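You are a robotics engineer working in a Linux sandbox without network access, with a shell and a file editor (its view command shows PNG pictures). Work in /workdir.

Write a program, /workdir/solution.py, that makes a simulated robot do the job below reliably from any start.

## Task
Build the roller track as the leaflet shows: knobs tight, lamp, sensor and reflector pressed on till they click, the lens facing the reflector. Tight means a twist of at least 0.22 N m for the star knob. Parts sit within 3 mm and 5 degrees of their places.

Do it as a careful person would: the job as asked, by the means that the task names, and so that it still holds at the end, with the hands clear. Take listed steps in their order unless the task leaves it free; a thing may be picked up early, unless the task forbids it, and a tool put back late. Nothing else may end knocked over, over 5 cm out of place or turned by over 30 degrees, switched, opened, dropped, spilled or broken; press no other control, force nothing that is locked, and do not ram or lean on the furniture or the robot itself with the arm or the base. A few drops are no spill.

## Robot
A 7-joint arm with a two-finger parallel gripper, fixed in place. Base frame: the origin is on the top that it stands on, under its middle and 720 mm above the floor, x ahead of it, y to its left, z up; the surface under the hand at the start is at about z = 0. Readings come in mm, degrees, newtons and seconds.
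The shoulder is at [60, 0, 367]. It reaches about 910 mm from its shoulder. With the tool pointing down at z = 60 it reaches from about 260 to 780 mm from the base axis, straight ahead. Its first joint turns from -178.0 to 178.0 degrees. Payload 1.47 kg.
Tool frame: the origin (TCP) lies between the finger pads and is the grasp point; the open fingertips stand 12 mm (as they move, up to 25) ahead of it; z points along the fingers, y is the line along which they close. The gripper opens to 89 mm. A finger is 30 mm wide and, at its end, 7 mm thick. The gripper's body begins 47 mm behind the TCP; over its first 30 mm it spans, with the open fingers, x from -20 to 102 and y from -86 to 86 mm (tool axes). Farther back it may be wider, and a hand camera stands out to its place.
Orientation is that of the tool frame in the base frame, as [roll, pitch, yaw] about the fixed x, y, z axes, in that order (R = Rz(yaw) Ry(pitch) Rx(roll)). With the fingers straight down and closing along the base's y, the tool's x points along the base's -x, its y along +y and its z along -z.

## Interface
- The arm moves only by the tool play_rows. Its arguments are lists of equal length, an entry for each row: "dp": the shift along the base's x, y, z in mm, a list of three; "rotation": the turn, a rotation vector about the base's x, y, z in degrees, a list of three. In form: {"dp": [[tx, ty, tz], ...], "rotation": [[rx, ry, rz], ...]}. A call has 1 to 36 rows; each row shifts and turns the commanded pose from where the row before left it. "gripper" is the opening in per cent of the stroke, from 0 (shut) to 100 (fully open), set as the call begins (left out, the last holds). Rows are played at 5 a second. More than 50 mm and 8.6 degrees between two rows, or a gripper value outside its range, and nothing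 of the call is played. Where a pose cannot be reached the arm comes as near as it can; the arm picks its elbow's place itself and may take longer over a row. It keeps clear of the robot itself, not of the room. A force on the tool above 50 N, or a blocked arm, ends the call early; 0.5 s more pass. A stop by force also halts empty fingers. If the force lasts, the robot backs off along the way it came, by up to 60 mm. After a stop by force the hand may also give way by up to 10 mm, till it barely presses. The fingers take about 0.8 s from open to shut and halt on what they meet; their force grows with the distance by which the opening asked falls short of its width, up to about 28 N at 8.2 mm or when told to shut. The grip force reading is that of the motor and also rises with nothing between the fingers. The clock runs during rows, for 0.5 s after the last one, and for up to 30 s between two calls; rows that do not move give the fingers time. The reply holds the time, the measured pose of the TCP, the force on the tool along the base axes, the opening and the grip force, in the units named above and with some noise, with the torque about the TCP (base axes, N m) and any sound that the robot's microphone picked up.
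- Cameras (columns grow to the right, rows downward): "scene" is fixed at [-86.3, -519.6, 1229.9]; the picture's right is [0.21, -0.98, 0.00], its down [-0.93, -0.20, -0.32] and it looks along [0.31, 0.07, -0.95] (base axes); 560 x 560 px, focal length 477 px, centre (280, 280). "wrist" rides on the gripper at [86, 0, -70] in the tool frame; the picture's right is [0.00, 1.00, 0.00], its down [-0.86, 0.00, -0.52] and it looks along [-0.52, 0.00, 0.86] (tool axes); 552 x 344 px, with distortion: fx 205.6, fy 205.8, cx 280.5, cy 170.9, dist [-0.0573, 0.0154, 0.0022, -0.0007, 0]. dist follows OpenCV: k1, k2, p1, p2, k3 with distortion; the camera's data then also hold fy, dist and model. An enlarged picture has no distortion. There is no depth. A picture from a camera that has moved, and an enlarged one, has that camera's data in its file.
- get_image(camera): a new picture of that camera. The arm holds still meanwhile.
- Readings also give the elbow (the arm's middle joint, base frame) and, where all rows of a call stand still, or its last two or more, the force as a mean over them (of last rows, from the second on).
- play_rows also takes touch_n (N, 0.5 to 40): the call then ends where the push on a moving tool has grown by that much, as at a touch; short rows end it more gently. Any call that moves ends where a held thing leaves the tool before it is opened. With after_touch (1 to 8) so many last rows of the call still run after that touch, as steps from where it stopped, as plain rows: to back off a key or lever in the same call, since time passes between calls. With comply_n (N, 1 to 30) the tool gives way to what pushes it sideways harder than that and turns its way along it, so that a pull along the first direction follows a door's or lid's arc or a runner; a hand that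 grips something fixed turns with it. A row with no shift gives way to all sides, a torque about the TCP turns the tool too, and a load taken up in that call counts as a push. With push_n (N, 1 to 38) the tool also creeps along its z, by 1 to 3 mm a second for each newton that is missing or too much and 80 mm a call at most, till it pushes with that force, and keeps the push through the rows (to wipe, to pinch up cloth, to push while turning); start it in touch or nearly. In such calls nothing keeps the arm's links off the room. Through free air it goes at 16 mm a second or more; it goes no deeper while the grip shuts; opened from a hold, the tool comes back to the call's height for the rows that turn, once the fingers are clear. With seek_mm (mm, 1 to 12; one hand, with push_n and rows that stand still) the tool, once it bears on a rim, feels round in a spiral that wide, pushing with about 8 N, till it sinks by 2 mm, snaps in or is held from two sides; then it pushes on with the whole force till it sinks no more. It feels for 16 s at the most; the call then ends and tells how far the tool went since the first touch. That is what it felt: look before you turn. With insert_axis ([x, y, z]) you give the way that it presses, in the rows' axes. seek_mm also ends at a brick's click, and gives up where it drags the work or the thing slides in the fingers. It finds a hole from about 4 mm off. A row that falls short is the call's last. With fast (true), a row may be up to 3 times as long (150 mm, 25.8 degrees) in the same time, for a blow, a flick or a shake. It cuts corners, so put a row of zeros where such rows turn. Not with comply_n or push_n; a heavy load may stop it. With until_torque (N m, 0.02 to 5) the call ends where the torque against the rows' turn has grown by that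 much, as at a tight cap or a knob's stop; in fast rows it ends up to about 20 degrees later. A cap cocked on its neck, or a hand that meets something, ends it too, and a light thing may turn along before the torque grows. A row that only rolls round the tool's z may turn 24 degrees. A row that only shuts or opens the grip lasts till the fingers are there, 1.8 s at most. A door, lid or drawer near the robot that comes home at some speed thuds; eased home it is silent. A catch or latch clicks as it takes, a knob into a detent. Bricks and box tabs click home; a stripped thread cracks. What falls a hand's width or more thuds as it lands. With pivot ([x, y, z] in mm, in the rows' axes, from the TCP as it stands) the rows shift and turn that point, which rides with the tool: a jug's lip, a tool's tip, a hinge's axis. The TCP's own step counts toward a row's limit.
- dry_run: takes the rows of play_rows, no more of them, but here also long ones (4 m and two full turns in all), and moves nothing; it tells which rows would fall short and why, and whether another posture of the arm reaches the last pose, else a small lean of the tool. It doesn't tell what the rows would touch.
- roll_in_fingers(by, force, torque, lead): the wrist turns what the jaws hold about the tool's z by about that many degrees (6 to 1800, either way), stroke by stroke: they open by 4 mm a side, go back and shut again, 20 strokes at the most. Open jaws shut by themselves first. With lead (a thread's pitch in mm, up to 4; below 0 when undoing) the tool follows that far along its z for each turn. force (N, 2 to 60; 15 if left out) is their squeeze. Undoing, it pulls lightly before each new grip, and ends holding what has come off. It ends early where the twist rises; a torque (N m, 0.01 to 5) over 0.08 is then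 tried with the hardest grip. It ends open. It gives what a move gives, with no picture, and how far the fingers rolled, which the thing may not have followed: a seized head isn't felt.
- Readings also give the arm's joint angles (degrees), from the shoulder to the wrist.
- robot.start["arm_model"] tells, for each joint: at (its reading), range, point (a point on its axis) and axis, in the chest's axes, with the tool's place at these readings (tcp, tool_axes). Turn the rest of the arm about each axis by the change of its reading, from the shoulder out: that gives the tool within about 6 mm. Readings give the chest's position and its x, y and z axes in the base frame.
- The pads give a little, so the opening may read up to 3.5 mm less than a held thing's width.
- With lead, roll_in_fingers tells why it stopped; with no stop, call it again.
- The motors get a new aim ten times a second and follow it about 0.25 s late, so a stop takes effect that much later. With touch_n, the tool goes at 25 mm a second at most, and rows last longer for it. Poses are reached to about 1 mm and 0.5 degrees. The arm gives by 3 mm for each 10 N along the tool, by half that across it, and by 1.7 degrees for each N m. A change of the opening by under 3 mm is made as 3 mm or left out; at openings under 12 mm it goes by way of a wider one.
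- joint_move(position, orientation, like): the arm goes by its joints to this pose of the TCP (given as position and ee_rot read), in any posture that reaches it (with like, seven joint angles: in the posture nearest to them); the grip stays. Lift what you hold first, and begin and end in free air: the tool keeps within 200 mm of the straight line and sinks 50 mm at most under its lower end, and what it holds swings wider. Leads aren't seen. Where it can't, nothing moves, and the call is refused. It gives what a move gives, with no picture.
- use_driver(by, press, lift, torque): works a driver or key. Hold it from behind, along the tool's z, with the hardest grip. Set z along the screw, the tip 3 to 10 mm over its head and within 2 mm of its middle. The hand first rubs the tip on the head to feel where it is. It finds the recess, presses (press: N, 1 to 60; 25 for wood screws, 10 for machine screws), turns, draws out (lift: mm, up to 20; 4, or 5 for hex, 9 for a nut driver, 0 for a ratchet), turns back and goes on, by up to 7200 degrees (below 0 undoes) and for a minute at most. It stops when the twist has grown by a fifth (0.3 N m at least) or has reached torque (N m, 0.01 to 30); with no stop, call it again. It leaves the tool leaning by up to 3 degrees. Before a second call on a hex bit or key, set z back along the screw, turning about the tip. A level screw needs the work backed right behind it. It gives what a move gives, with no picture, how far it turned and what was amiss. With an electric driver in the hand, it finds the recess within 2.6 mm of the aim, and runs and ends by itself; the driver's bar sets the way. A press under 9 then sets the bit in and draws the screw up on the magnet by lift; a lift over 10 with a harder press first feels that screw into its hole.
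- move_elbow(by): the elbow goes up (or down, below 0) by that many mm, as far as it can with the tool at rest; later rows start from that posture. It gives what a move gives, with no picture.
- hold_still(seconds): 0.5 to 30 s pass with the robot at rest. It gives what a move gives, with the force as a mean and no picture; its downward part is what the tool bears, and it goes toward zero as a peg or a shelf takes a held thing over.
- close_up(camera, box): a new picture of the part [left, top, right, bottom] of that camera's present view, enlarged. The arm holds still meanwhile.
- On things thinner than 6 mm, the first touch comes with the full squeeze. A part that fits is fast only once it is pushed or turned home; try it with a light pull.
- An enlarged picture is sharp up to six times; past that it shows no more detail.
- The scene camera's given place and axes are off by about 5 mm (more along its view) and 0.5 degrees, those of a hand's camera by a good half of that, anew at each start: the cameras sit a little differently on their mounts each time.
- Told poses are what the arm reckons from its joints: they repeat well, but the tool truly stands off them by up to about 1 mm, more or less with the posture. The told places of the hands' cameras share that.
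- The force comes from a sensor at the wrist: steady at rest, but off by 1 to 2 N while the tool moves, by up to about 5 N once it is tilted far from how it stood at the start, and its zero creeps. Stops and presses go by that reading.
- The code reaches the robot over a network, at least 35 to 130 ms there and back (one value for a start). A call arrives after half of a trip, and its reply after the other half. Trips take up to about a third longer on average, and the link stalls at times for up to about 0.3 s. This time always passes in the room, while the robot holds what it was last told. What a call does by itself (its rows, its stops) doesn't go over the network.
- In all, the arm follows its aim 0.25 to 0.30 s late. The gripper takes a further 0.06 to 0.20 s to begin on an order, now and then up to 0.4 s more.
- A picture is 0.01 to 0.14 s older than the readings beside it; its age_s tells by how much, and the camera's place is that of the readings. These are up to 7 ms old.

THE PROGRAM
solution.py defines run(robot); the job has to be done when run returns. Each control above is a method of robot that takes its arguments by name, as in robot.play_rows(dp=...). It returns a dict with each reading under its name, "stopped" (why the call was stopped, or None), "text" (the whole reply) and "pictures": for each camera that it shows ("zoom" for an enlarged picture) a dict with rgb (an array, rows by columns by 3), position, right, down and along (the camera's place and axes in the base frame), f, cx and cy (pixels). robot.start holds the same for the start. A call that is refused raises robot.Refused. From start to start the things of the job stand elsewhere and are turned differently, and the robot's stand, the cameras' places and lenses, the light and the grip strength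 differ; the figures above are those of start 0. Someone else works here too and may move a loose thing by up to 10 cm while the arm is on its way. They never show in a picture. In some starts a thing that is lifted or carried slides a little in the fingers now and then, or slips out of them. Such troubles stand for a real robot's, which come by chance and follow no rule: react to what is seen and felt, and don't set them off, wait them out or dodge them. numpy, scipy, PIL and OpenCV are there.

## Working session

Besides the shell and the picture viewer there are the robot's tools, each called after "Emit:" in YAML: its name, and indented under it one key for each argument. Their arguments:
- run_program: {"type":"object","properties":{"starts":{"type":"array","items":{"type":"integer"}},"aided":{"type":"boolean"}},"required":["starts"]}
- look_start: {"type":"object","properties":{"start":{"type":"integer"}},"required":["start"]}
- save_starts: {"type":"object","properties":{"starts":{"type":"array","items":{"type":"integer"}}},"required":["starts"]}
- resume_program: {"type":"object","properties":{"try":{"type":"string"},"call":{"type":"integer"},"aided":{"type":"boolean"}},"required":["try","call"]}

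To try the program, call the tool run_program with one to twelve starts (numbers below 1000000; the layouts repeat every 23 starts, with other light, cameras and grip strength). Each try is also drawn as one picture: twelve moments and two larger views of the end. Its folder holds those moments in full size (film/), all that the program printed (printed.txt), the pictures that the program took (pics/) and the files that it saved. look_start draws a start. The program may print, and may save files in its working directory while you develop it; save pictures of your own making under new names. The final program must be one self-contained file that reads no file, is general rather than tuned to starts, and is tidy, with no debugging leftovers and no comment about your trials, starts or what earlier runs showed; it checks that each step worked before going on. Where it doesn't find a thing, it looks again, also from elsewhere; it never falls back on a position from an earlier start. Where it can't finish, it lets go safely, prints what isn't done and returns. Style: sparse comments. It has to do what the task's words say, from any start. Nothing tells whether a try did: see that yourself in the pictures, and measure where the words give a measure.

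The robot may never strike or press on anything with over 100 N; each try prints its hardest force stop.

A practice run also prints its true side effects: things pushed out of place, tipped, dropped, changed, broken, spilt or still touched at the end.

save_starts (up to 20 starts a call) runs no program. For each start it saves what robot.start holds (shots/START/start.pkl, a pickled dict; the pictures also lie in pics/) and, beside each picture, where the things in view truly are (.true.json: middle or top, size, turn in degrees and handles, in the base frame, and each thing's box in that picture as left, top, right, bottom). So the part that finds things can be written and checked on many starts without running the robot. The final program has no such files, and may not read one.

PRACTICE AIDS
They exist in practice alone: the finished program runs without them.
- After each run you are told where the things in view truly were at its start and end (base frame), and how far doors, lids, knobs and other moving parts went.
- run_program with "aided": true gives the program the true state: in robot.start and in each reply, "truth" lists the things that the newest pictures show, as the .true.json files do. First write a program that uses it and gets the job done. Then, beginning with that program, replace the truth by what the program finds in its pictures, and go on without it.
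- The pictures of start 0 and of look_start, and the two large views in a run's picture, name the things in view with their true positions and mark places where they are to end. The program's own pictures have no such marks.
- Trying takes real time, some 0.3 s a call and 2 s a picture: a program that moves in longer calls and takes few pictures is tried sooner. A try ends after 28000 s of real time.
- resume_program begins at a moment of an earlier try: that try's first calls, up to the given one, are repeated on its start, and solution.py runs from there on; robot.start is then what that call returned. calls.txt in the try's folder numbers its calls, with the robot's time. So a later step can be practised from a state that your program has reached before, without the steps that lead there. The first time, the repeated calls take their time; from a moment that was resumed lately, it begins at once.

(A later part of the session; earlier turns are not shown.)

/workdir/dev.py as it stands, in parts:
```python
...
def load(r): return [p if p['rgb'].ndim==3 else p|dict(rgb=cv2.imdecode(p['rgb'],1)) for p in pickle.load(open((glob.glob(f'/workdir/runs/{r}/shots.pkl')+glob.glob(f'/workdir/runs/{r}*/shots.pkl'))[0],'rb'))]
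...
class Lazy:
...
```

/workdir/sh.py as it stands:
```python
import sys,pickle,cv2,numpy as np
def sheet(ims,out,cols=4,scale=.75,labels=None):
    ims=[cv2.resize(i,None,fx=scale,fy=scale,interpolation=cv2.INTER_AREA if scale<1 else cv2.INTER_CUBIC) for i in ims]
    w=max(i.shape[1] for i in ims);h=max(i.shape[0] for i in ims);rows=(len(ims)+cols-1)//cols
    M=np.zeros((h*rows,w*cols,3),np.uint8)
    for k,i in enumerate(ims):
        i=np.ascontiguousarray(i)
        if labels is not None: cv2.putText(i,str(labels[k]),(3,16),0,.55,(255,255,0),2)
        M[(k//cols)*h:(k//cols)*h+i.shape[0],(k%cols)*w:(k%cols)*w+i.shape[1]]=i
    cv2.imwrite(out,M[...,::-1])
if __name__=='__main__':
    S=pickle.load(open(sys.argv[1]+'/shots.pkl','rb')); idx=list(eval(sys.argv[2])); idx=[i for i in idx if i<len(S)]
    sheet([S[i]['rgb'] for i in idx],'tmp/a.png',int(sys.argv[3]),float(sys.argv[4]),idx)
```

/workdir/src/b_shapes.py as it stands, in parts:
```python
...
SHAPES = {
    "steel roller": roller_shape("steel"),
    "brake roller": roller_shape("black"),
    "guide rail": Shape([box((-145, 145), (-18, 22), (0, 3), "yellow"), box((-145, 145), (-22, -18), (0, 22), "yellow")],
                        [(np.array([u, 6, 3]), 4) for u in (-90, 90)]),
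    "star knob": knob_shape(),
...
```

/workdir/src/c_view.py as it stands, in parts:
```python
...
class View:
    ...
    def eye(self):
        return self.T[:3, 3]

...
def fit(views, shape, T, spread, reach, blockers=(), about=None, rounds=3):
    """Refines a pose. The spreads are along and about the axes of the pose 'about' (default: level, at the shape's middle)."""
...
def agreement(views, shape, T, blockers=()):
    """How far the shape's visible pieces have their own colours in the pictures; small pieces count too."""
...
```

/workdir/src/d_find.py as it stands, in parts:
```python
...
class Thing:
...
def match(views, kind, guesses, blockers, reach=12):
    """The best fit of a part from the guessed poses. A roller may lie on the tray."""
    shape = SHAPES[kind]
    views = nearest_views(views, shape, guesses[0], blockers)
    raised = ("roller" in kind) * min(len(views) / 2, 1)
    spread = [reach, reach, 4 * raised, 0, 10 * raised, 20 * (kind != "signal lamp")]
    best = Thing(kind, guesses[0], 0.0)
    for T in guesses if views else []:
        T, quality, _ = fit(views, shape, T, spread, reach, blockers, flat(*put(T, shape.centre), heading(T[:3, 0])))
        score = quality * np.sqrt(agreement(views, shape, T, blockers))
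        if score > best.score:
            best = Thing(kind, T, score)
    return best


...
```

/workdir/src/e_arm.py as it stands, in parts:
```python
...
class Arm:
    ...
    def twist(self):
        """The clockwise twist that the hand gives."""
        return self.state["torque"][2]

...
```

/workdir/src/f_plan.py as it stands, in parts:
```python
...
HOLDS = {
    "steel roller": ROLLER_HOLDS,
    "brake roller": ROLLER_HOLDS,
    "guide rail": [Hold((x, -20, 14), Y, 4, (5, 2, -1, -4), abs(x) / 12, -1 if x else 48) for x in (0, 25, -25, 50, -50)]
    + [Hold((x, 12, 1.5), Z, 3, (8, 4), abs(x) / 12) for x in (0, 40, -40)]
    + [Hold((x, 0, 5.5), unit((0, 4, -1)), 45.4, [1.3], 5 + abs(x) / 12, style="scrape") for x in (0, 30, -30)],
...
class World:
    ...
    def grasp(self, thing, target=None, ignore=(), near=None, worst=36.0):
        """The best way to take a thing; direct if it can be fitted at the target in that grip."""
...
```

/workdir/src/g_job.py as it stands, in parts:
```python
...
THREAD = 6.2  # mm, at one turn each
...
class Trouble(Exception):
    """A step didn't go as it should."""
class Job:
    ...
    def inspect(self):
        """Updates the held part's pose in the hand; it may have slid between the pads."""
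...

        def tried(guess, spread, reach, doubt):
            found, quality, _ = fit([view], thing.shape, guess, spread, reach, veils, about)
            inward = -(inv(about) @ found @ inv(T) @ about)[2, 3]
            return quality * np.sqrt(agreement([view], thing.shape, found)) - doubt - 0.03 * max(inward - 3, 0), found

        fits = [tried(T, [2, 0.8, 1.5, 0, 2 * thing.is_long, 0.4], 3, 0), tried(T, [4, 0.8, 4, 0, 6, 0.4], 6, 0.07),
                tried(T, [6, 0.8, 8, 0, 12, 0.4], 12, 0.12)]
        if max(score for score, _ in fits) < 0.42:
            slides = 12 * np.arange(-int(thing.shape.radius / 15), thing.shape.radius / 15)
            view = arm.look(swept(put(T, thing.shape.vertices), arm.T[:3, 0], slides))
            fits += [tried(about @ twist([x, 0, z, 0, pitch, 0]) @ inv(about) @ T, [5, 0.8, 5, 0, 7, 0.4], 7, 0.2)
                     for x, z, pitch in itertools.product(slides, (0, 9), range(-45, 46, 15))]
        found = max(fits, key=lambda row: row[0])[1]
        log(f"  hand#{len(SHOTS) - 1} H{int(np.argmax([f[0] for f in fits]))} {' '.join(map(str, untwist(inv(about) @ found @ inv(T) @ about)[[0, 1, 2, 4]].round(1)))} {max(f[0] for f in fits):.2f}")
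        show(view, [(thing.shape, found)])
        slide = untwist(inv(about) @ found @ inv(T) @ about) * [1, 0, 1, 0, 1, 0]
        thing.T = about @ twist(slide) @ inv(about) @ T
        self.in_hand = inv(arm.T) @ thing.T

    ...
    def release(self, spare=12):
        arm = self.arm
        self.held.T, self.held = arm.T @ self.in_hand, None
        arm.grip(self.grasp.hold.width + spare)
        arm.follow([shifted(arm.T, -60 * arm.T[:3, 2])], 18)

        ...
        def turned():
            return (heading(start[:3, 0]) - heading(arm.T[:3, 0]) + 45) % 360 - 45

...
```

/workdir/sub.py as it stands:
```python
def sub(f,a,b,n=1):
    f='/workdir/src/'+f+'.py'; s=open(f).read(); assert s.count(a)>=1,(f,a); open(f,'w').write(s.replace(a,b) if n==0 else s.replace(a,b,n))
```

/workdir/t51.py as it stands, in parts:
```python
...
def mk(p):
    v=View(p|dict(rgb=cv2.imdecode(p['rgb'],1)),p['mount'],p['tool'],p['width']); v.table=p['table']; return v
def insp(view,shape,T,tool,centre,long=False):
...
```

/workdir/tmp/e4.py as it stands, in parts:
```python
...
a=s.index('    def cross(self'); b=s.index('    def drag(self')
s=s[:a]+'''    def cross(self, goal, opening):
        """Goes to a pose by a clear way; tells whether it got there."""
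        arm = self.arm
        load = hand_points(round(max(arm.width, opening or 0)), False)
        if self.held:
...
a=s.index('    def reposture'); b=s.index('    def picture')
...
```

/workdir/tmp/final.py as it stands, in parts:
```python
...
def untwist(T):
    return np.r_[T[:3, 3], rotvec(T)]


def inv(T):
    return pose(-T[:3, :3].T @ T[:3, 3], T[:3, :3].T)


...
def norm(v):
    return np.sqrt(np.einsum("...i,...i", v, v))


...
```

View /workdir/tmp/a.png

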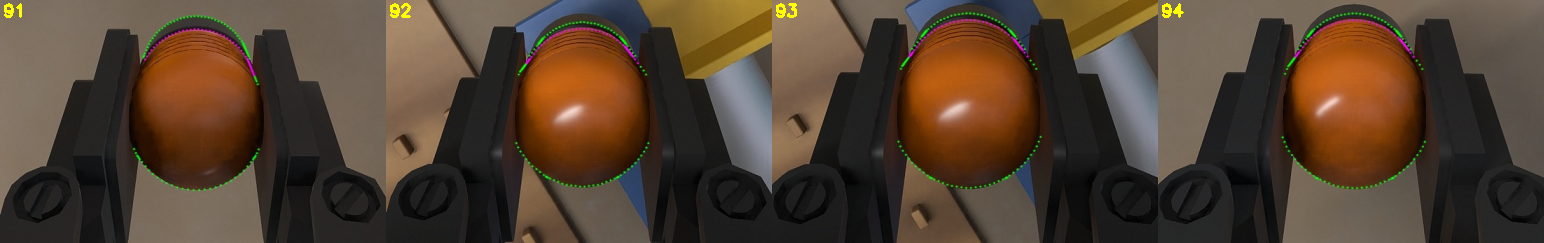

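```bash
cd /workdir; awk '/^STEP 10/{f=1} /^STEP 11/{f=0} f' runs/030_start59/log.txt | grep -B5 -E "twists \[(-0.12|0.07|-0.1,|0.08, 0.25)" | sed -E 's/stopped in row ([0-9]+).*/STOP\1/; s/\{[^}]*\}//; s/ q\[.*//' | cut -c1-170
cat > t55.py <<'E'
from t51 import *
import dev,sys
A=pickle.load(open('tmp/held.pkl','rb'))
for r,k,f,p in A:
    kind=p['held'][0]
    if kind not in sys.argv[1:]: continue
    v=mk(p); T=p['tool']@p['held'][1]
    h,d,sc,F=insp(v,SHAPES[kind],T,p['tool'],HOLDS[kind][0].centre)
    if h and (norm(d[[0,2]])>2 or abs(d[3])>2): print(kind[-6:],r,k,int(f),h,d.round(1),np.round(sc,2),'margin %.2f'%(max(sc)-sc[0]),flush=True)
E
OMP_NUM_THREADS=1 python3 t55.py "star knob" "end stop" > tmp/o1.txt & OMP_NUM_THREADS=1 python3 t55.py "signal lamp" "light sensor" "reflector" > tmp/o2.txt; wait; sort tmp/o1.txt tmp/o2.txt | cut -c1-110
```

```text
    . 1506.5 play_ [-0.3 -0.3 0.0]  p[202.7 -105.6 103.9] r[179.8 24.2 -46.6] F[0.7 0.3 -0.1] T[-0.12 0.21 0.11] w30.0/28.0
    . 1507.6 play_ [-0.3 -0.3 0.0]  p[202.4 -105.8 103.9] r[179.8 24.2 -49.5] F[0.4 0.2 -0.3] T[-0.1 0.19 0.12] w30.0/27.9
    . 1508.7 play_ [-0.3 -0.3 0.0]  p[201.9 -106.5 103.9] r[179.8 24.2 -52.3] F[0.5 0.6 -0.1] T[-0.11 0.17 0.11] w30.0/28.0
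    . 1509.7 play_ [-0.3 -0.3 0.0]  p[201.6 -106.8 103.9] r[179.8 24.2 -55.4] F[0.2 0.2 0.3] T[-0.08 0.2 0.09] w30.0/28.2
    . 1510.7 play_ [-0.4 -0.2 0.0]  p[201.2 -106.7 103.9] r[179.8 24.2 -58.3] F[0.1 0.7 -0.4] T[-0.07 0.15 0.1] w30.0/28.5
  twists [0.07, 0.09, 0.09, 0.07, 0.08, 0.1, 0.09, 0.1, 0.1, 0.11, 0.12, 0.11, 0.09, 0.1] 30.0
--
    . 1632.0 play_ [0.3 -0.4 0.0]  p[204.2 -95.5 104.1] r[179.7 24.2 29.6] F[2.3 3.0 0.4] T[0.17 0.2 -0.12] w30.0/28.3
    . 1633.2 play_ [0.2 -0.4 0.0]  p[204.4 -95.9 104.1] r[179.7 24.1 26.6] F[2.0 3.9 0.3] T[0.15 0.15 -0.1] w30.0/28.2
    . 1634.3 play_ [0.2 -0.4 0.0]  p[204.6 -96.4 103.9] r[179.7 24.1 23.5] F[2.7 3.7 0.6] T[0.14 0.09 -0.1] w30.0/27.8
    . 1635.4 play_ [0.2 -0.4 0.0]  p[204.8 -96.8 103.9] r[179.6 24.1 20.3] F[1.7 0.1 0.2] T[0.05 0.14 -0.06] w30.0/27.7
    . 1636.5 play_ [0.2 -0.4 0.0]  p[204.8 -97.3 103.9] r[179.6 24.1 17.5] F[1.0 -0.6 1.1] T[0.04 0.17 -0.05] w30.0/27.8
  twists [-0.12, -0.12, -0.1, -0.1, -0.06, -0.05] 30.0
--
    . 1724.3 play_ [0.3 -0.4 0.0]  p[204.0 -95.3 104.2] r[179.7 24.0 32.0] F[1.6 -2.3 0.4] T[0.07 0.17 -0.12] w30.0/28.7
    . 1725.4 play_ [0.2 -0.4 0.0]  p[204.5 -95.7 104.4] r[179.7 24.0 29.1] F[1.2 -0.9 1.5] T[0.15 0.12 -0.11] w30.0/28.0
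    . 1726.5 play_ [0.2 -0.4 0.0]  p[204.7 -96.1 104.4] r[179.7 24.0 26.1] F[1.7 -1.3 0.4] T[0.1 0.15 -0.06] w30.0/28.4
    . 1727.5 play_ [0.2 -0.4 0.0]  p[204.5 -96.5 104.2] r[179.7 24.1 22.8] F[1.5 -1.4 0.2] T[0.03 0.1 -0.1] w30.0/28.0
    . 1728.6 play_ [0.2 -0.4 0.0]  p[204.7 -96.9 104.2] r[179.6 24.1 20.0] F[1.9 -1.1 1.0] T[0.04 0.17 -0.03] w30.0/28.0
  twists [-0.12, -0.12, -0.11, -0.06, -0.1, -0.03] 30.0
--
    . 1765.3 play_ [0.3 -0.3 0.0]  p[203.2 -95.3 104.6] r[180.0 24.2 37.1] F[1.1 -1.6 0.7] T[0.11 0.1 -0.12] w30.0/27.6
    . 1766.4 play_ [0.2 -0.3 0.0]  p[203.4 -95.7 104.6] r[180.0 24.2 34.1] F[1.5 -2.1 0.4] T[0.13 0.13 -0.09] w30.0/27.9
    . 1767.4 play_ [0.2 -0.4 0.0]  p[203.5 -95.8 104.6] r[-180.0 24.2 31.2] F[1.7 -0.9 1.4] T[0.16 0.14 -0.13] w30.0/27.7
    . 1768.5 play_ [0.2 -0.4 0.0]  p[203.8 -96.2 104.6] r[-180.0 24.2 28.0] F[1.4 -1.6 0.5] T[0.12 0.18 -0.13] w30.0/27.7
    . 1769.5 play_ [0.2 -0.4 0.0]  p[203.8 -96.8 104.6] r[180.0 24.2 25.2] F[1.7 -1.3 1.2] T[0.15 0.19 -0.13] w30.0/27.8
  twists [-0.1, -0.12, -0.09, -0.13, -0.13, -0.13] 30.0
--
    . 1929.2 play_ [0.1 -0.4 0.0]  p[205.1 -98.7 104.1] r[-179.9 24.0 9.3] F[0.5 -0.5 2.9] T[-0.02 0.09 0.25] w30.0/28.3
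    . 1930.3 play_ [0.1 -0.4 0.0]  p[205.2 -99.1 104.1] r[-179.9 24.1 6.6] F[1.5 -1.9 0.3] T[0.09 0.34 0.14] w30.0/27.5
    . 1931.3 play_ [0.0 -0.4 0.0]  p[205.2 -99.5 104.1] r[-179.9 24.0 3.5] F[1.2 0.1 0.6] T[-0.06 0.15 0.35] w30.0/27.8
    . 1932.4 play_ [0.0 -0.4 0.0]  p[205.2 -99.9 104.1] r[-179.9 24.0 0.7] F[2.0 -1.1 0.2] T[0.02 0.31 0.43] w30.0/28.2
    . 1933.5 play_ [-0.0 -0.4 0.0]  p[205.2 -100.5 104.4] r[-179.9 23.9 -2.3] F[1.1 -0.9 0.2] T[-0.03 0.12 0.42] w30.0/28.0
  twists [0.08, 0.25, 0.14, 0.35, 0.43, 0.42] 30.0
d stop 023_start25 46 0 1 [-2.9  0.3  4.8 -3.4] [0.77 0.93 0.88] margin 0.16
l lamp 020_start10 126 0 1 [-0.9  0.7 -3.8  8. ] [0.71 0.75 0.7 ] margin 0.04
l lamp 025_start13 103 0 1 [-3.6 -0.2  8.3  6. ] [0.34 0.67 0.61] margin 0.33
l lamp 029_start50 134 1 1 [ 5.3  0.6 -2.4 -8.2] [0.62 0.7  0.65] margin 0.08
l lamp 029_start50 150 0 1 [  3.2  -0.1  -6.3 -19.7] [0.36 0.4  0.3 ] margin 0.03
l lamp 029_start52 167 0 1 [  4.    0.6  -3.1 -11.6] [0.38 0.43 0.24] margin 0.04
l lamp 029_start63 88 1 1 [-2.  -0.1  0.1 -5. ] [0.48 0.59 0.53] margin 0.11
l lamp 029_start63 93 0 1 [ 5.6  0.4 -8.5 -6.5] [0.61 0.62 0.39] margin 0.01
lector 023_start32 143 1 1 [-2.1  0.3  3.1 -1.7] [0.65 0.66 0.61] margin 0.01
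lector 028_start58 136 0 1 [-0.3 -0.4  0.9  3.6] [0.8  0.83 0.79] margin 0.03
r knob 020_start1 124 0 1 [-2.3  0.1  3.4 -3.1] [0.6  0.64 0.59] margin 0.04
r knob 020_start10 83 1 1 [3.1 1.  6.1 1.5] [0.2  0.92 0.87] margin 0.72
r knob 023_start32 85 0 1 [ 0.5 -0.4 -0.4  2.6] [0.55 0.57 0.47] margin 0.02
r knob 025_start13 33 1 1 [-1.5  0.2  2.3  1.9] [0.8  0.81 0.76] margin 0.01
r knob 028_start43 71 1 1 [ 0.6 -0.5  5.5  1.9] [0.51 0.82 0.81] margin 0.32
r knob 028_start49 69 0 1 [ 8.2 -0.2 -2.  -2.2] [0.25 0.43 0.42] margin 0.18
r knob 028_start49 70 0 1 [-5.3  0.5  8.5  4.9] [0.74 0.82 0.77] margin 0.09
r knob 029_start54 95 0 1 [ 0.2 -0.6  1.5  7.9] [0.86 0.9  0.85] margin 0.04
sensor 025_start14 132 0 2 [-1.3  0.7  2.5  2.1] [0.67 0.62 0.69] margin 0.01
sensor 025_start14 214 1 1 [-5.7 -3.4  5.   0.8] [0.37 0.41 0.21] margin 0.04
sensor 025_start14 215 0 1 [-5.6 -3.4  4.1  1.6] [0.4  0.42 0.23] margin 0.02
sensor 025_start14 216 0 1 [-7.4 -2.7 13.1 -3.7] [0.29 0.34 0.28] margin 0.05
sensor 025_start14 217 0 2 [ 5.  -3.4  1.1 -7.8] [0.25 0.16 0.3 ] margin 0.05
sensor 027_start38 94 1 1 [-3.7  0.1  4.1  4.9] [0.58 0.67 0.63] margin 0.09
sensor 029_start57 108 1 1 [-8.5 -0.1 11.3  8.7] [0.66 0.67 0.6 ] margin 0.01
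sensor 029_start57 111 0 1 [ 9.6  0.4 -6.6 -6.7] [0.55 0.6  0.55] margin 0.06
```

```bash
cd /workdir; python3 - <<'E'
from sub import sub
sub('g_job','''        def tried(guess, spread, reach, doubt):
            found, quality, _ = fit([view], thing.shape, guess, spread, reach, veils, about)
            inward = -(inv(about) @ found @ inv(T) @ about)[2, 3]
            return quality * np.sqrt(agreement([view], thing.shape, found)) - doubt - 0.03 * max(inward - 3, 0), found

        fits = [tried(T, [2, 0.8, 1.5, 0, 2 * thing.is_long, 0.4], 3, 0), tried(T, [4, 0.8, 4, 0, 6, 0.4], 6, 0.07),
                tried(T, [6, 0.8, 8, 0, 12, 0.4], 12, 0.12)]
''','''        def slide(start, end):
            return untwist(inv(about) @ end @ inv(start) @ about) * [1, 0, 1, 0, 1, 0]

        def tried(guess, spread, reach, doubt):
            found, quality, _ = fit([view], thing.shape, guess, spread, reach, veils, about)
            doubt += 0.03 * max(-slide(T, found)[2] - 3, 0)
            doubt += 0 if thing.is_long else min(0.012 * norm(slide(guess, found)), 0.15)
            return quality * np.sqrt(agreement([view], thing.shape, found)) - doubt, found

        tight = [2, 0.8, 1.5, 0, 2 * thing.is_long, 0.4]
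        fits = [tried(T, tight, 3, 0), tried(T, [4, 0.8, 4, 0, 6, 0.4], 6, 0.07), tried(T, [6, 0.8, 8, 0, 12, 0.4], 12, 0.12),
                tried(arm.T @ self.grasp.in_hand, tight, 3, 0.03)]
''')
sub('g_job','''        slide = untwist(inv(about) @ found @ inv(T) @ about) * [1, 0, 1, 0, 1, 0]
        thing.T = about @ twist(slide) @ inv(about) @ T''','''        thing.T = about @ twist(slide(T, found)) @ inv(about) @ T''')
sub('d_find','''    raised = ("roller" in kind) * min(len(views) / 2, 1)''','''    raised = ("roller" in kind) * (1 if len(views) > 1 else 0.3)''')
E
grep -n "def tighten" -A42 src/g_job.py | tail -32
```

```text
506-
507-        arm.swivel(axis, span - turned(), 8, push_n=5, comply_n=2, insert_axis=[0, 0, -1], until_torque=0.2)
508-        seated, twists = False, []
509-        for _ in range(int(360 * (THREAD + 2) / span) + 5):
510-            used = turned()
511-            if used > span - 42 or twists:
512-                arm.grip(44)
513-                arm.swivel(axis, -60 * round(used / 60), 22, fast=True)
514-                used -= 60 * round(used / 60)
515-                arm.follow([flat(*axis[:2], 0, -used) @ flat(*-axis[:2]) @ start], 10)
516-                arm.grip(0)
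517-                if not 26 < arm.width < 37:
518-                    raise Trouble("the knob came off")
519-            if seated:
520-                twists.append(self.twist_home(axis))
521-                if twists[-1] > 1.3 * TIGHT or sum(t > 1.1 * TIGHT for t in twists) > 1:
522-                    return
523-                seated = twists[-1] > 0.1
524-            else:
525-                if SHORT: return  #dbg
526-                seated = arm.swivel(axis, span - used, 8, span / 360, until_torque=0.12) or arm.twist > 0.1
527-                log(f"  turned from {used:.0f} twist {arm.twist} width {arm.width} {seated}")
528-        raise Trouble("the knob doesn't get tight")
529-
530-    def choose(self, step):
531-        """The loose part that is best taken for a step."""
532-        world, best, worst = self.world, None, np.inf
533-        things = sorted(world.loose(step.kind), key=lambda t: norm(t.centre - self.arm.T[:3, 3]))
534-        if not things:
535-            raise Trouble(f"the {step.kind} isn't in sight")
536-        for thing in [t for t in things if world.in_frame(t)] or things:
537-            grasp = len(things) > 1 and world.grasp(thing, world.frame @ step.place, worst=min(worst, 12))
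```

```bash
cd /workdir; python3 - <<'E'
from sub import sub
sub('g_job','''        seated, twists = False, []
        for _ in range(int(360 * (THREAD + 2) / span) + 5):
''','''        seated, twists, left = False, [], 360 * (THREAD + 3)
        while left > 0:
''')
sub('g_job','''        raise Trouble("the knob doesn't get tight")''','''            left -= max(turned() - used, 20)
        self.release()
        raise Trouble("the knob doesn't get tight")''')
E
cat > t56.py <<'E'
from dev import *
import dev,sys,types
from t51 import mk
A=pickle.load(open('tmp/held.pkl','rb'))
S=Lazy('030_start67').S; A+=[('030_start67',k,k==91,S[k]) for k in (91,92,93,94)]
L=[]; dev.log=lambda *a:L.append(a[0]); dev.show=lambda *a:None
first=None
for r,k,f,p in A:
    kind=p['held'][0]
    if kind not in sys.argv[1:]: continue
    if f: first=p['held'][1]
    v=mk(p); j=Job.__new__(Job); j.arm=types.SimpleNamespace(T=p['tool'],wait=lambda:None,look=lambda pts:v,width=99)
    j.held=Thing(kind,np.eye(4)); j.in_hand=p['held'][1]; j.grasp=types.SimpleNamespace(hold=HOLDS[kind][0],in_hand=first)
    j.inspect(); w=L[-1].split(); d=np.array(w[2:6],float)
    if norm(d[[0,2]])>3 or abs(d[3])>2: print(kind[-6:],r,k,int(f),' '.join(w[1:]),flush=True)
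E
OMP_NUM_THREADS=1 python3 t56.py "star knob" "end stop" > tmp/o1.txt & OMP_NUM_THREADS=1 python3 t56.py "signal lamp" "light sensor" "reflector" > tmp/o2.txt; wait; sort tmp/o1.txt tmp/o2.txt | cut -c1-110
```

```text
d stop 020_start3 119 1 H100 13.7 0.5 14.6 0.7 0.79
d stop 020_start3 120 0 H84 13.7 1.1 15.3 -0.0 0.80
d stop 023_start25 46 0 H0 -2.9 0.3 4.8 -3.4 1.00
d stop 028_start41 82 1 H1 -0.2 -0.4 5.0 0.0 0.93
d stop 028_start41 84 0 H0 -0.5 -0.7 3.7 -0.1 1.00
l lamp 020_start10 127 0 H0 3.7 0.7 -5.8 0.0 0.70
l lamp 020_start10 128 0 H0 2.7 0.7 -4.6 -0.0 0.74
l lamp 020_start10 26 0 H0 1.3 0.6 -3.9 0.0 0.83
l lamp 025_start13 102 1 H0 -1.4 -0.2 2.9 -0.0 0.63
l lamp 025_start13 103 0 H1 -3.6 -0.2 8.3 6.0 0.54
l lamp 025_start17 92 0 H3 1.6 -0.3 -3.6 5.6 0.81
l lamp 027_start42 29 0 H0 2.0 -0.1 -2.9 0.0 0.61
l lamp 029_start50 134 1 H1 5.3 0.6 -2.4 -8.2 0.58
l lamp 029_start50 135 0 H0 5.4 0.7 -7.1 0.0 0.63
l lamp 029_start50 136 0 H0 1.7 0.6 -2.6 0.0 0.80
l lamp 029_start50 142 0 H3 -4.3 0.2 4.3 8.5 0.83
l lamp 029_start50 150 0 H46 8.8 0.4 -3.3 -42.4 0.61
l lamp 029_start50 151 0 H0 5.5 -0.1 -7.0 0.0 0.66
l lamp 029_start50 162 0 H0 -3.7 -0.3 -0.8 -0.0 0.68
l lamp 029_start50 163 0 H0 4.9 -0.5 -5.6 0.0 0.64
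l lamp 029_start50 173 0 H3 4.2 -0.5 -4.7 -1.6 0.79
l lamp 029_start52 166 0 H0 2.7 -0.3 -4.1 0.0 0.43
l lamp 029_start52 167 0 H40 -3.7 0.1 6.6 -39.0 0.41
l lamp 029_start52 168 0 H0 1.3 0.0 -4.3 -0.0 0.56
l lamp 029_start53 90 0 H0 1.6 -0.7 -2.7 -0.0 0.45
l lamp 029_start53 91 0 H39 3.4 -0.6 -3.1 -46.6 0.40
l lamp 029_start53 92 0 H40 7.4 -0.3 -4.7 -32.7 0.32
l lamp 029_start53 93 0 H0 6.9 -0.5 -9.6 -0.0 0.64
l lamp 029_start55 89 0 H3 -1.0 -0.2 -1.2 9.5 0.82
l lamp 029_start55 91 0 H3 -5.5 -0.3 5.1 9.5 0.84
l lamp 029_start55 96 0 H3 -6.3 0.1 5.2 9.5 0.87
l lamp 029_start57 115 0 H0 2.3 -0.1 -3.1 -0.0 0.48
l lamp 029_start59 91 0 H0 0.7 0.0 -3.1 0.0 0.77
l lamp 029_start63 88 1 H1 -2.0 -0.1 0.1 -5.0 0.53
lector 028_start41 88 0 H0 1.6 0.2 3.2 0.0 0.69
lector 028_start43 85 0 H3 -2.6 -0.2 3.5 -0.0 0.63
lector 028_start58 136 0 H1 -0.3 -0.4 0.9 3.6 0.79
r knob 020_start1 95 0 H0 -0.3 -0.1 3.5 0.0 0.82
r knob 020_start10 83 1 H1 3.1 1.0 6.1 1.5 0.83
r knob 020_start9 91 0 H0 -2.1 -0.1 2.7 -0.0 0.93
r knob 023_start28 95 0 H0 0.1 -0.1 3.7 -0.0 0.90
r knob 025_start13 76 1 H0 -2.1 0.2 2.5 0.0 0.92
r knob 027_start45 94 0 H0 0.4 -0.1 4.2 -0.0 0.91
r knob 028_start41 79 0 H0 -0.5 -0.4 4.5 -0.0 0.91
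r knob 028_start43 71 1 H1 0.6 -0.5 5.5 1.9 0.75
r knob 028_start49 69 0 H28 2.8 0.0 6.7 2.6 0.62
r knob 028_start49 70 0 H1 -5.3 0.5 8.5 4.9 0.69
r knob 029_start54 95 0 H3 -1.1 -0.6 3.0 -0.0 0.84
sensor 025_start14 103 0 H57 -0.7 -0.5 26.4 -0.4 0.51
sensor 025_start14 104 0 H72 -0.8 -0.4 26.6 -0.4 0.51
sensor 025_start14 217 0 H0 -2.8 -2.5 3.1 0.0 0.20
sensor 027_start38 94 1 H1 -3.7 0.1 4.1 4.9 0.58
sensor 029_start63 85 0 H0 0.4 0.5 3.5 0.0 0.77
```

```bash
cd /workdir && ls && cat final.py && wc -l src/*.py && free -m
```

```text
base.py
build.py
chk.py
dev.py
exp1.py
exp2.py
exp3.py
exp4.py
exp5.py
exp6.py
final.py
fs.py
k.py
lg.py
lint.py
ls.py
m1.py
m2.py
m3.py
mont.py
pics
q.sh
runs
sh.py
shots
sim.py
solution.py
src
src_bak1
src_bak2
src_bak3
src_bak4
src_bak5
src_bak6
src_bak7
start0
sub.py
t1.py
t10.py
t11.py
t12.py
t13.py
t14.py
t15.py
t16.py
t17.py
t18.py
t19.py
t2.py
t20.py
t21.py
t22.py
t23.py
t24.py
t25.py
t26.py
t27.py
t28.py
t29.py
t3.py
t30.py
t31.py
t32.py
t33.py
t34.py
t35.py
t36.py
t37.py
t38.py
t39.py
t4.py
t40.py
t41.py
t42.py
t43.py
t44.py
t45.py
t46.py
t47.py
t48.py
t49.py
t5.py
t50.py
t51.py
t52.py
t53.py
t54.py
t55.py
t56.py
t6.py
t7.py
t8.py
t9.py
tmp
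top.py
tri.py
truth.py
import glob,re,sys
out=[]
for f in sorted(glob.glob('/workdir/src/*.py')):
    if 'z_dbg' in f: continue
    lines=[l for l in open(f).read().rstrip('\n').split('\n') if not re.match(r'\s*(log|show|trace|record|checkpoint)\(',l) and '#dbg' not in l]
    out.append('\n'.join(lines))
s='\n\n\n'.join(out)+'\n'
s=s.replace('except (Trouble, self.arm.robot.Refused) as trouble:\n                troubles','except (Trouble, self.arm.robot.Refused):\n                troubles')
open(sys.argv[1] if len(sys.argv)>1 else '/workdir/solution.py','w').write(s)
compile(s,'s','exec'); print(s.count('\n'),'lines; long:',sum(len(l)>130 for l in s.split('\n')))
   221 src/a_geo.py
   152 src/b_shapes.py
   256 src/c_view.py
   335 src/d_find.py
   196 src/e_arm.py
   444 src/f_plan.py
   630 src/g_job.py
    84 src/z_dbg.py
  2318 total
               total        used        free      shared  buff/cache   available
Mem:            3984         354        3245          13         627        3630
Swap:              0           0           0
```

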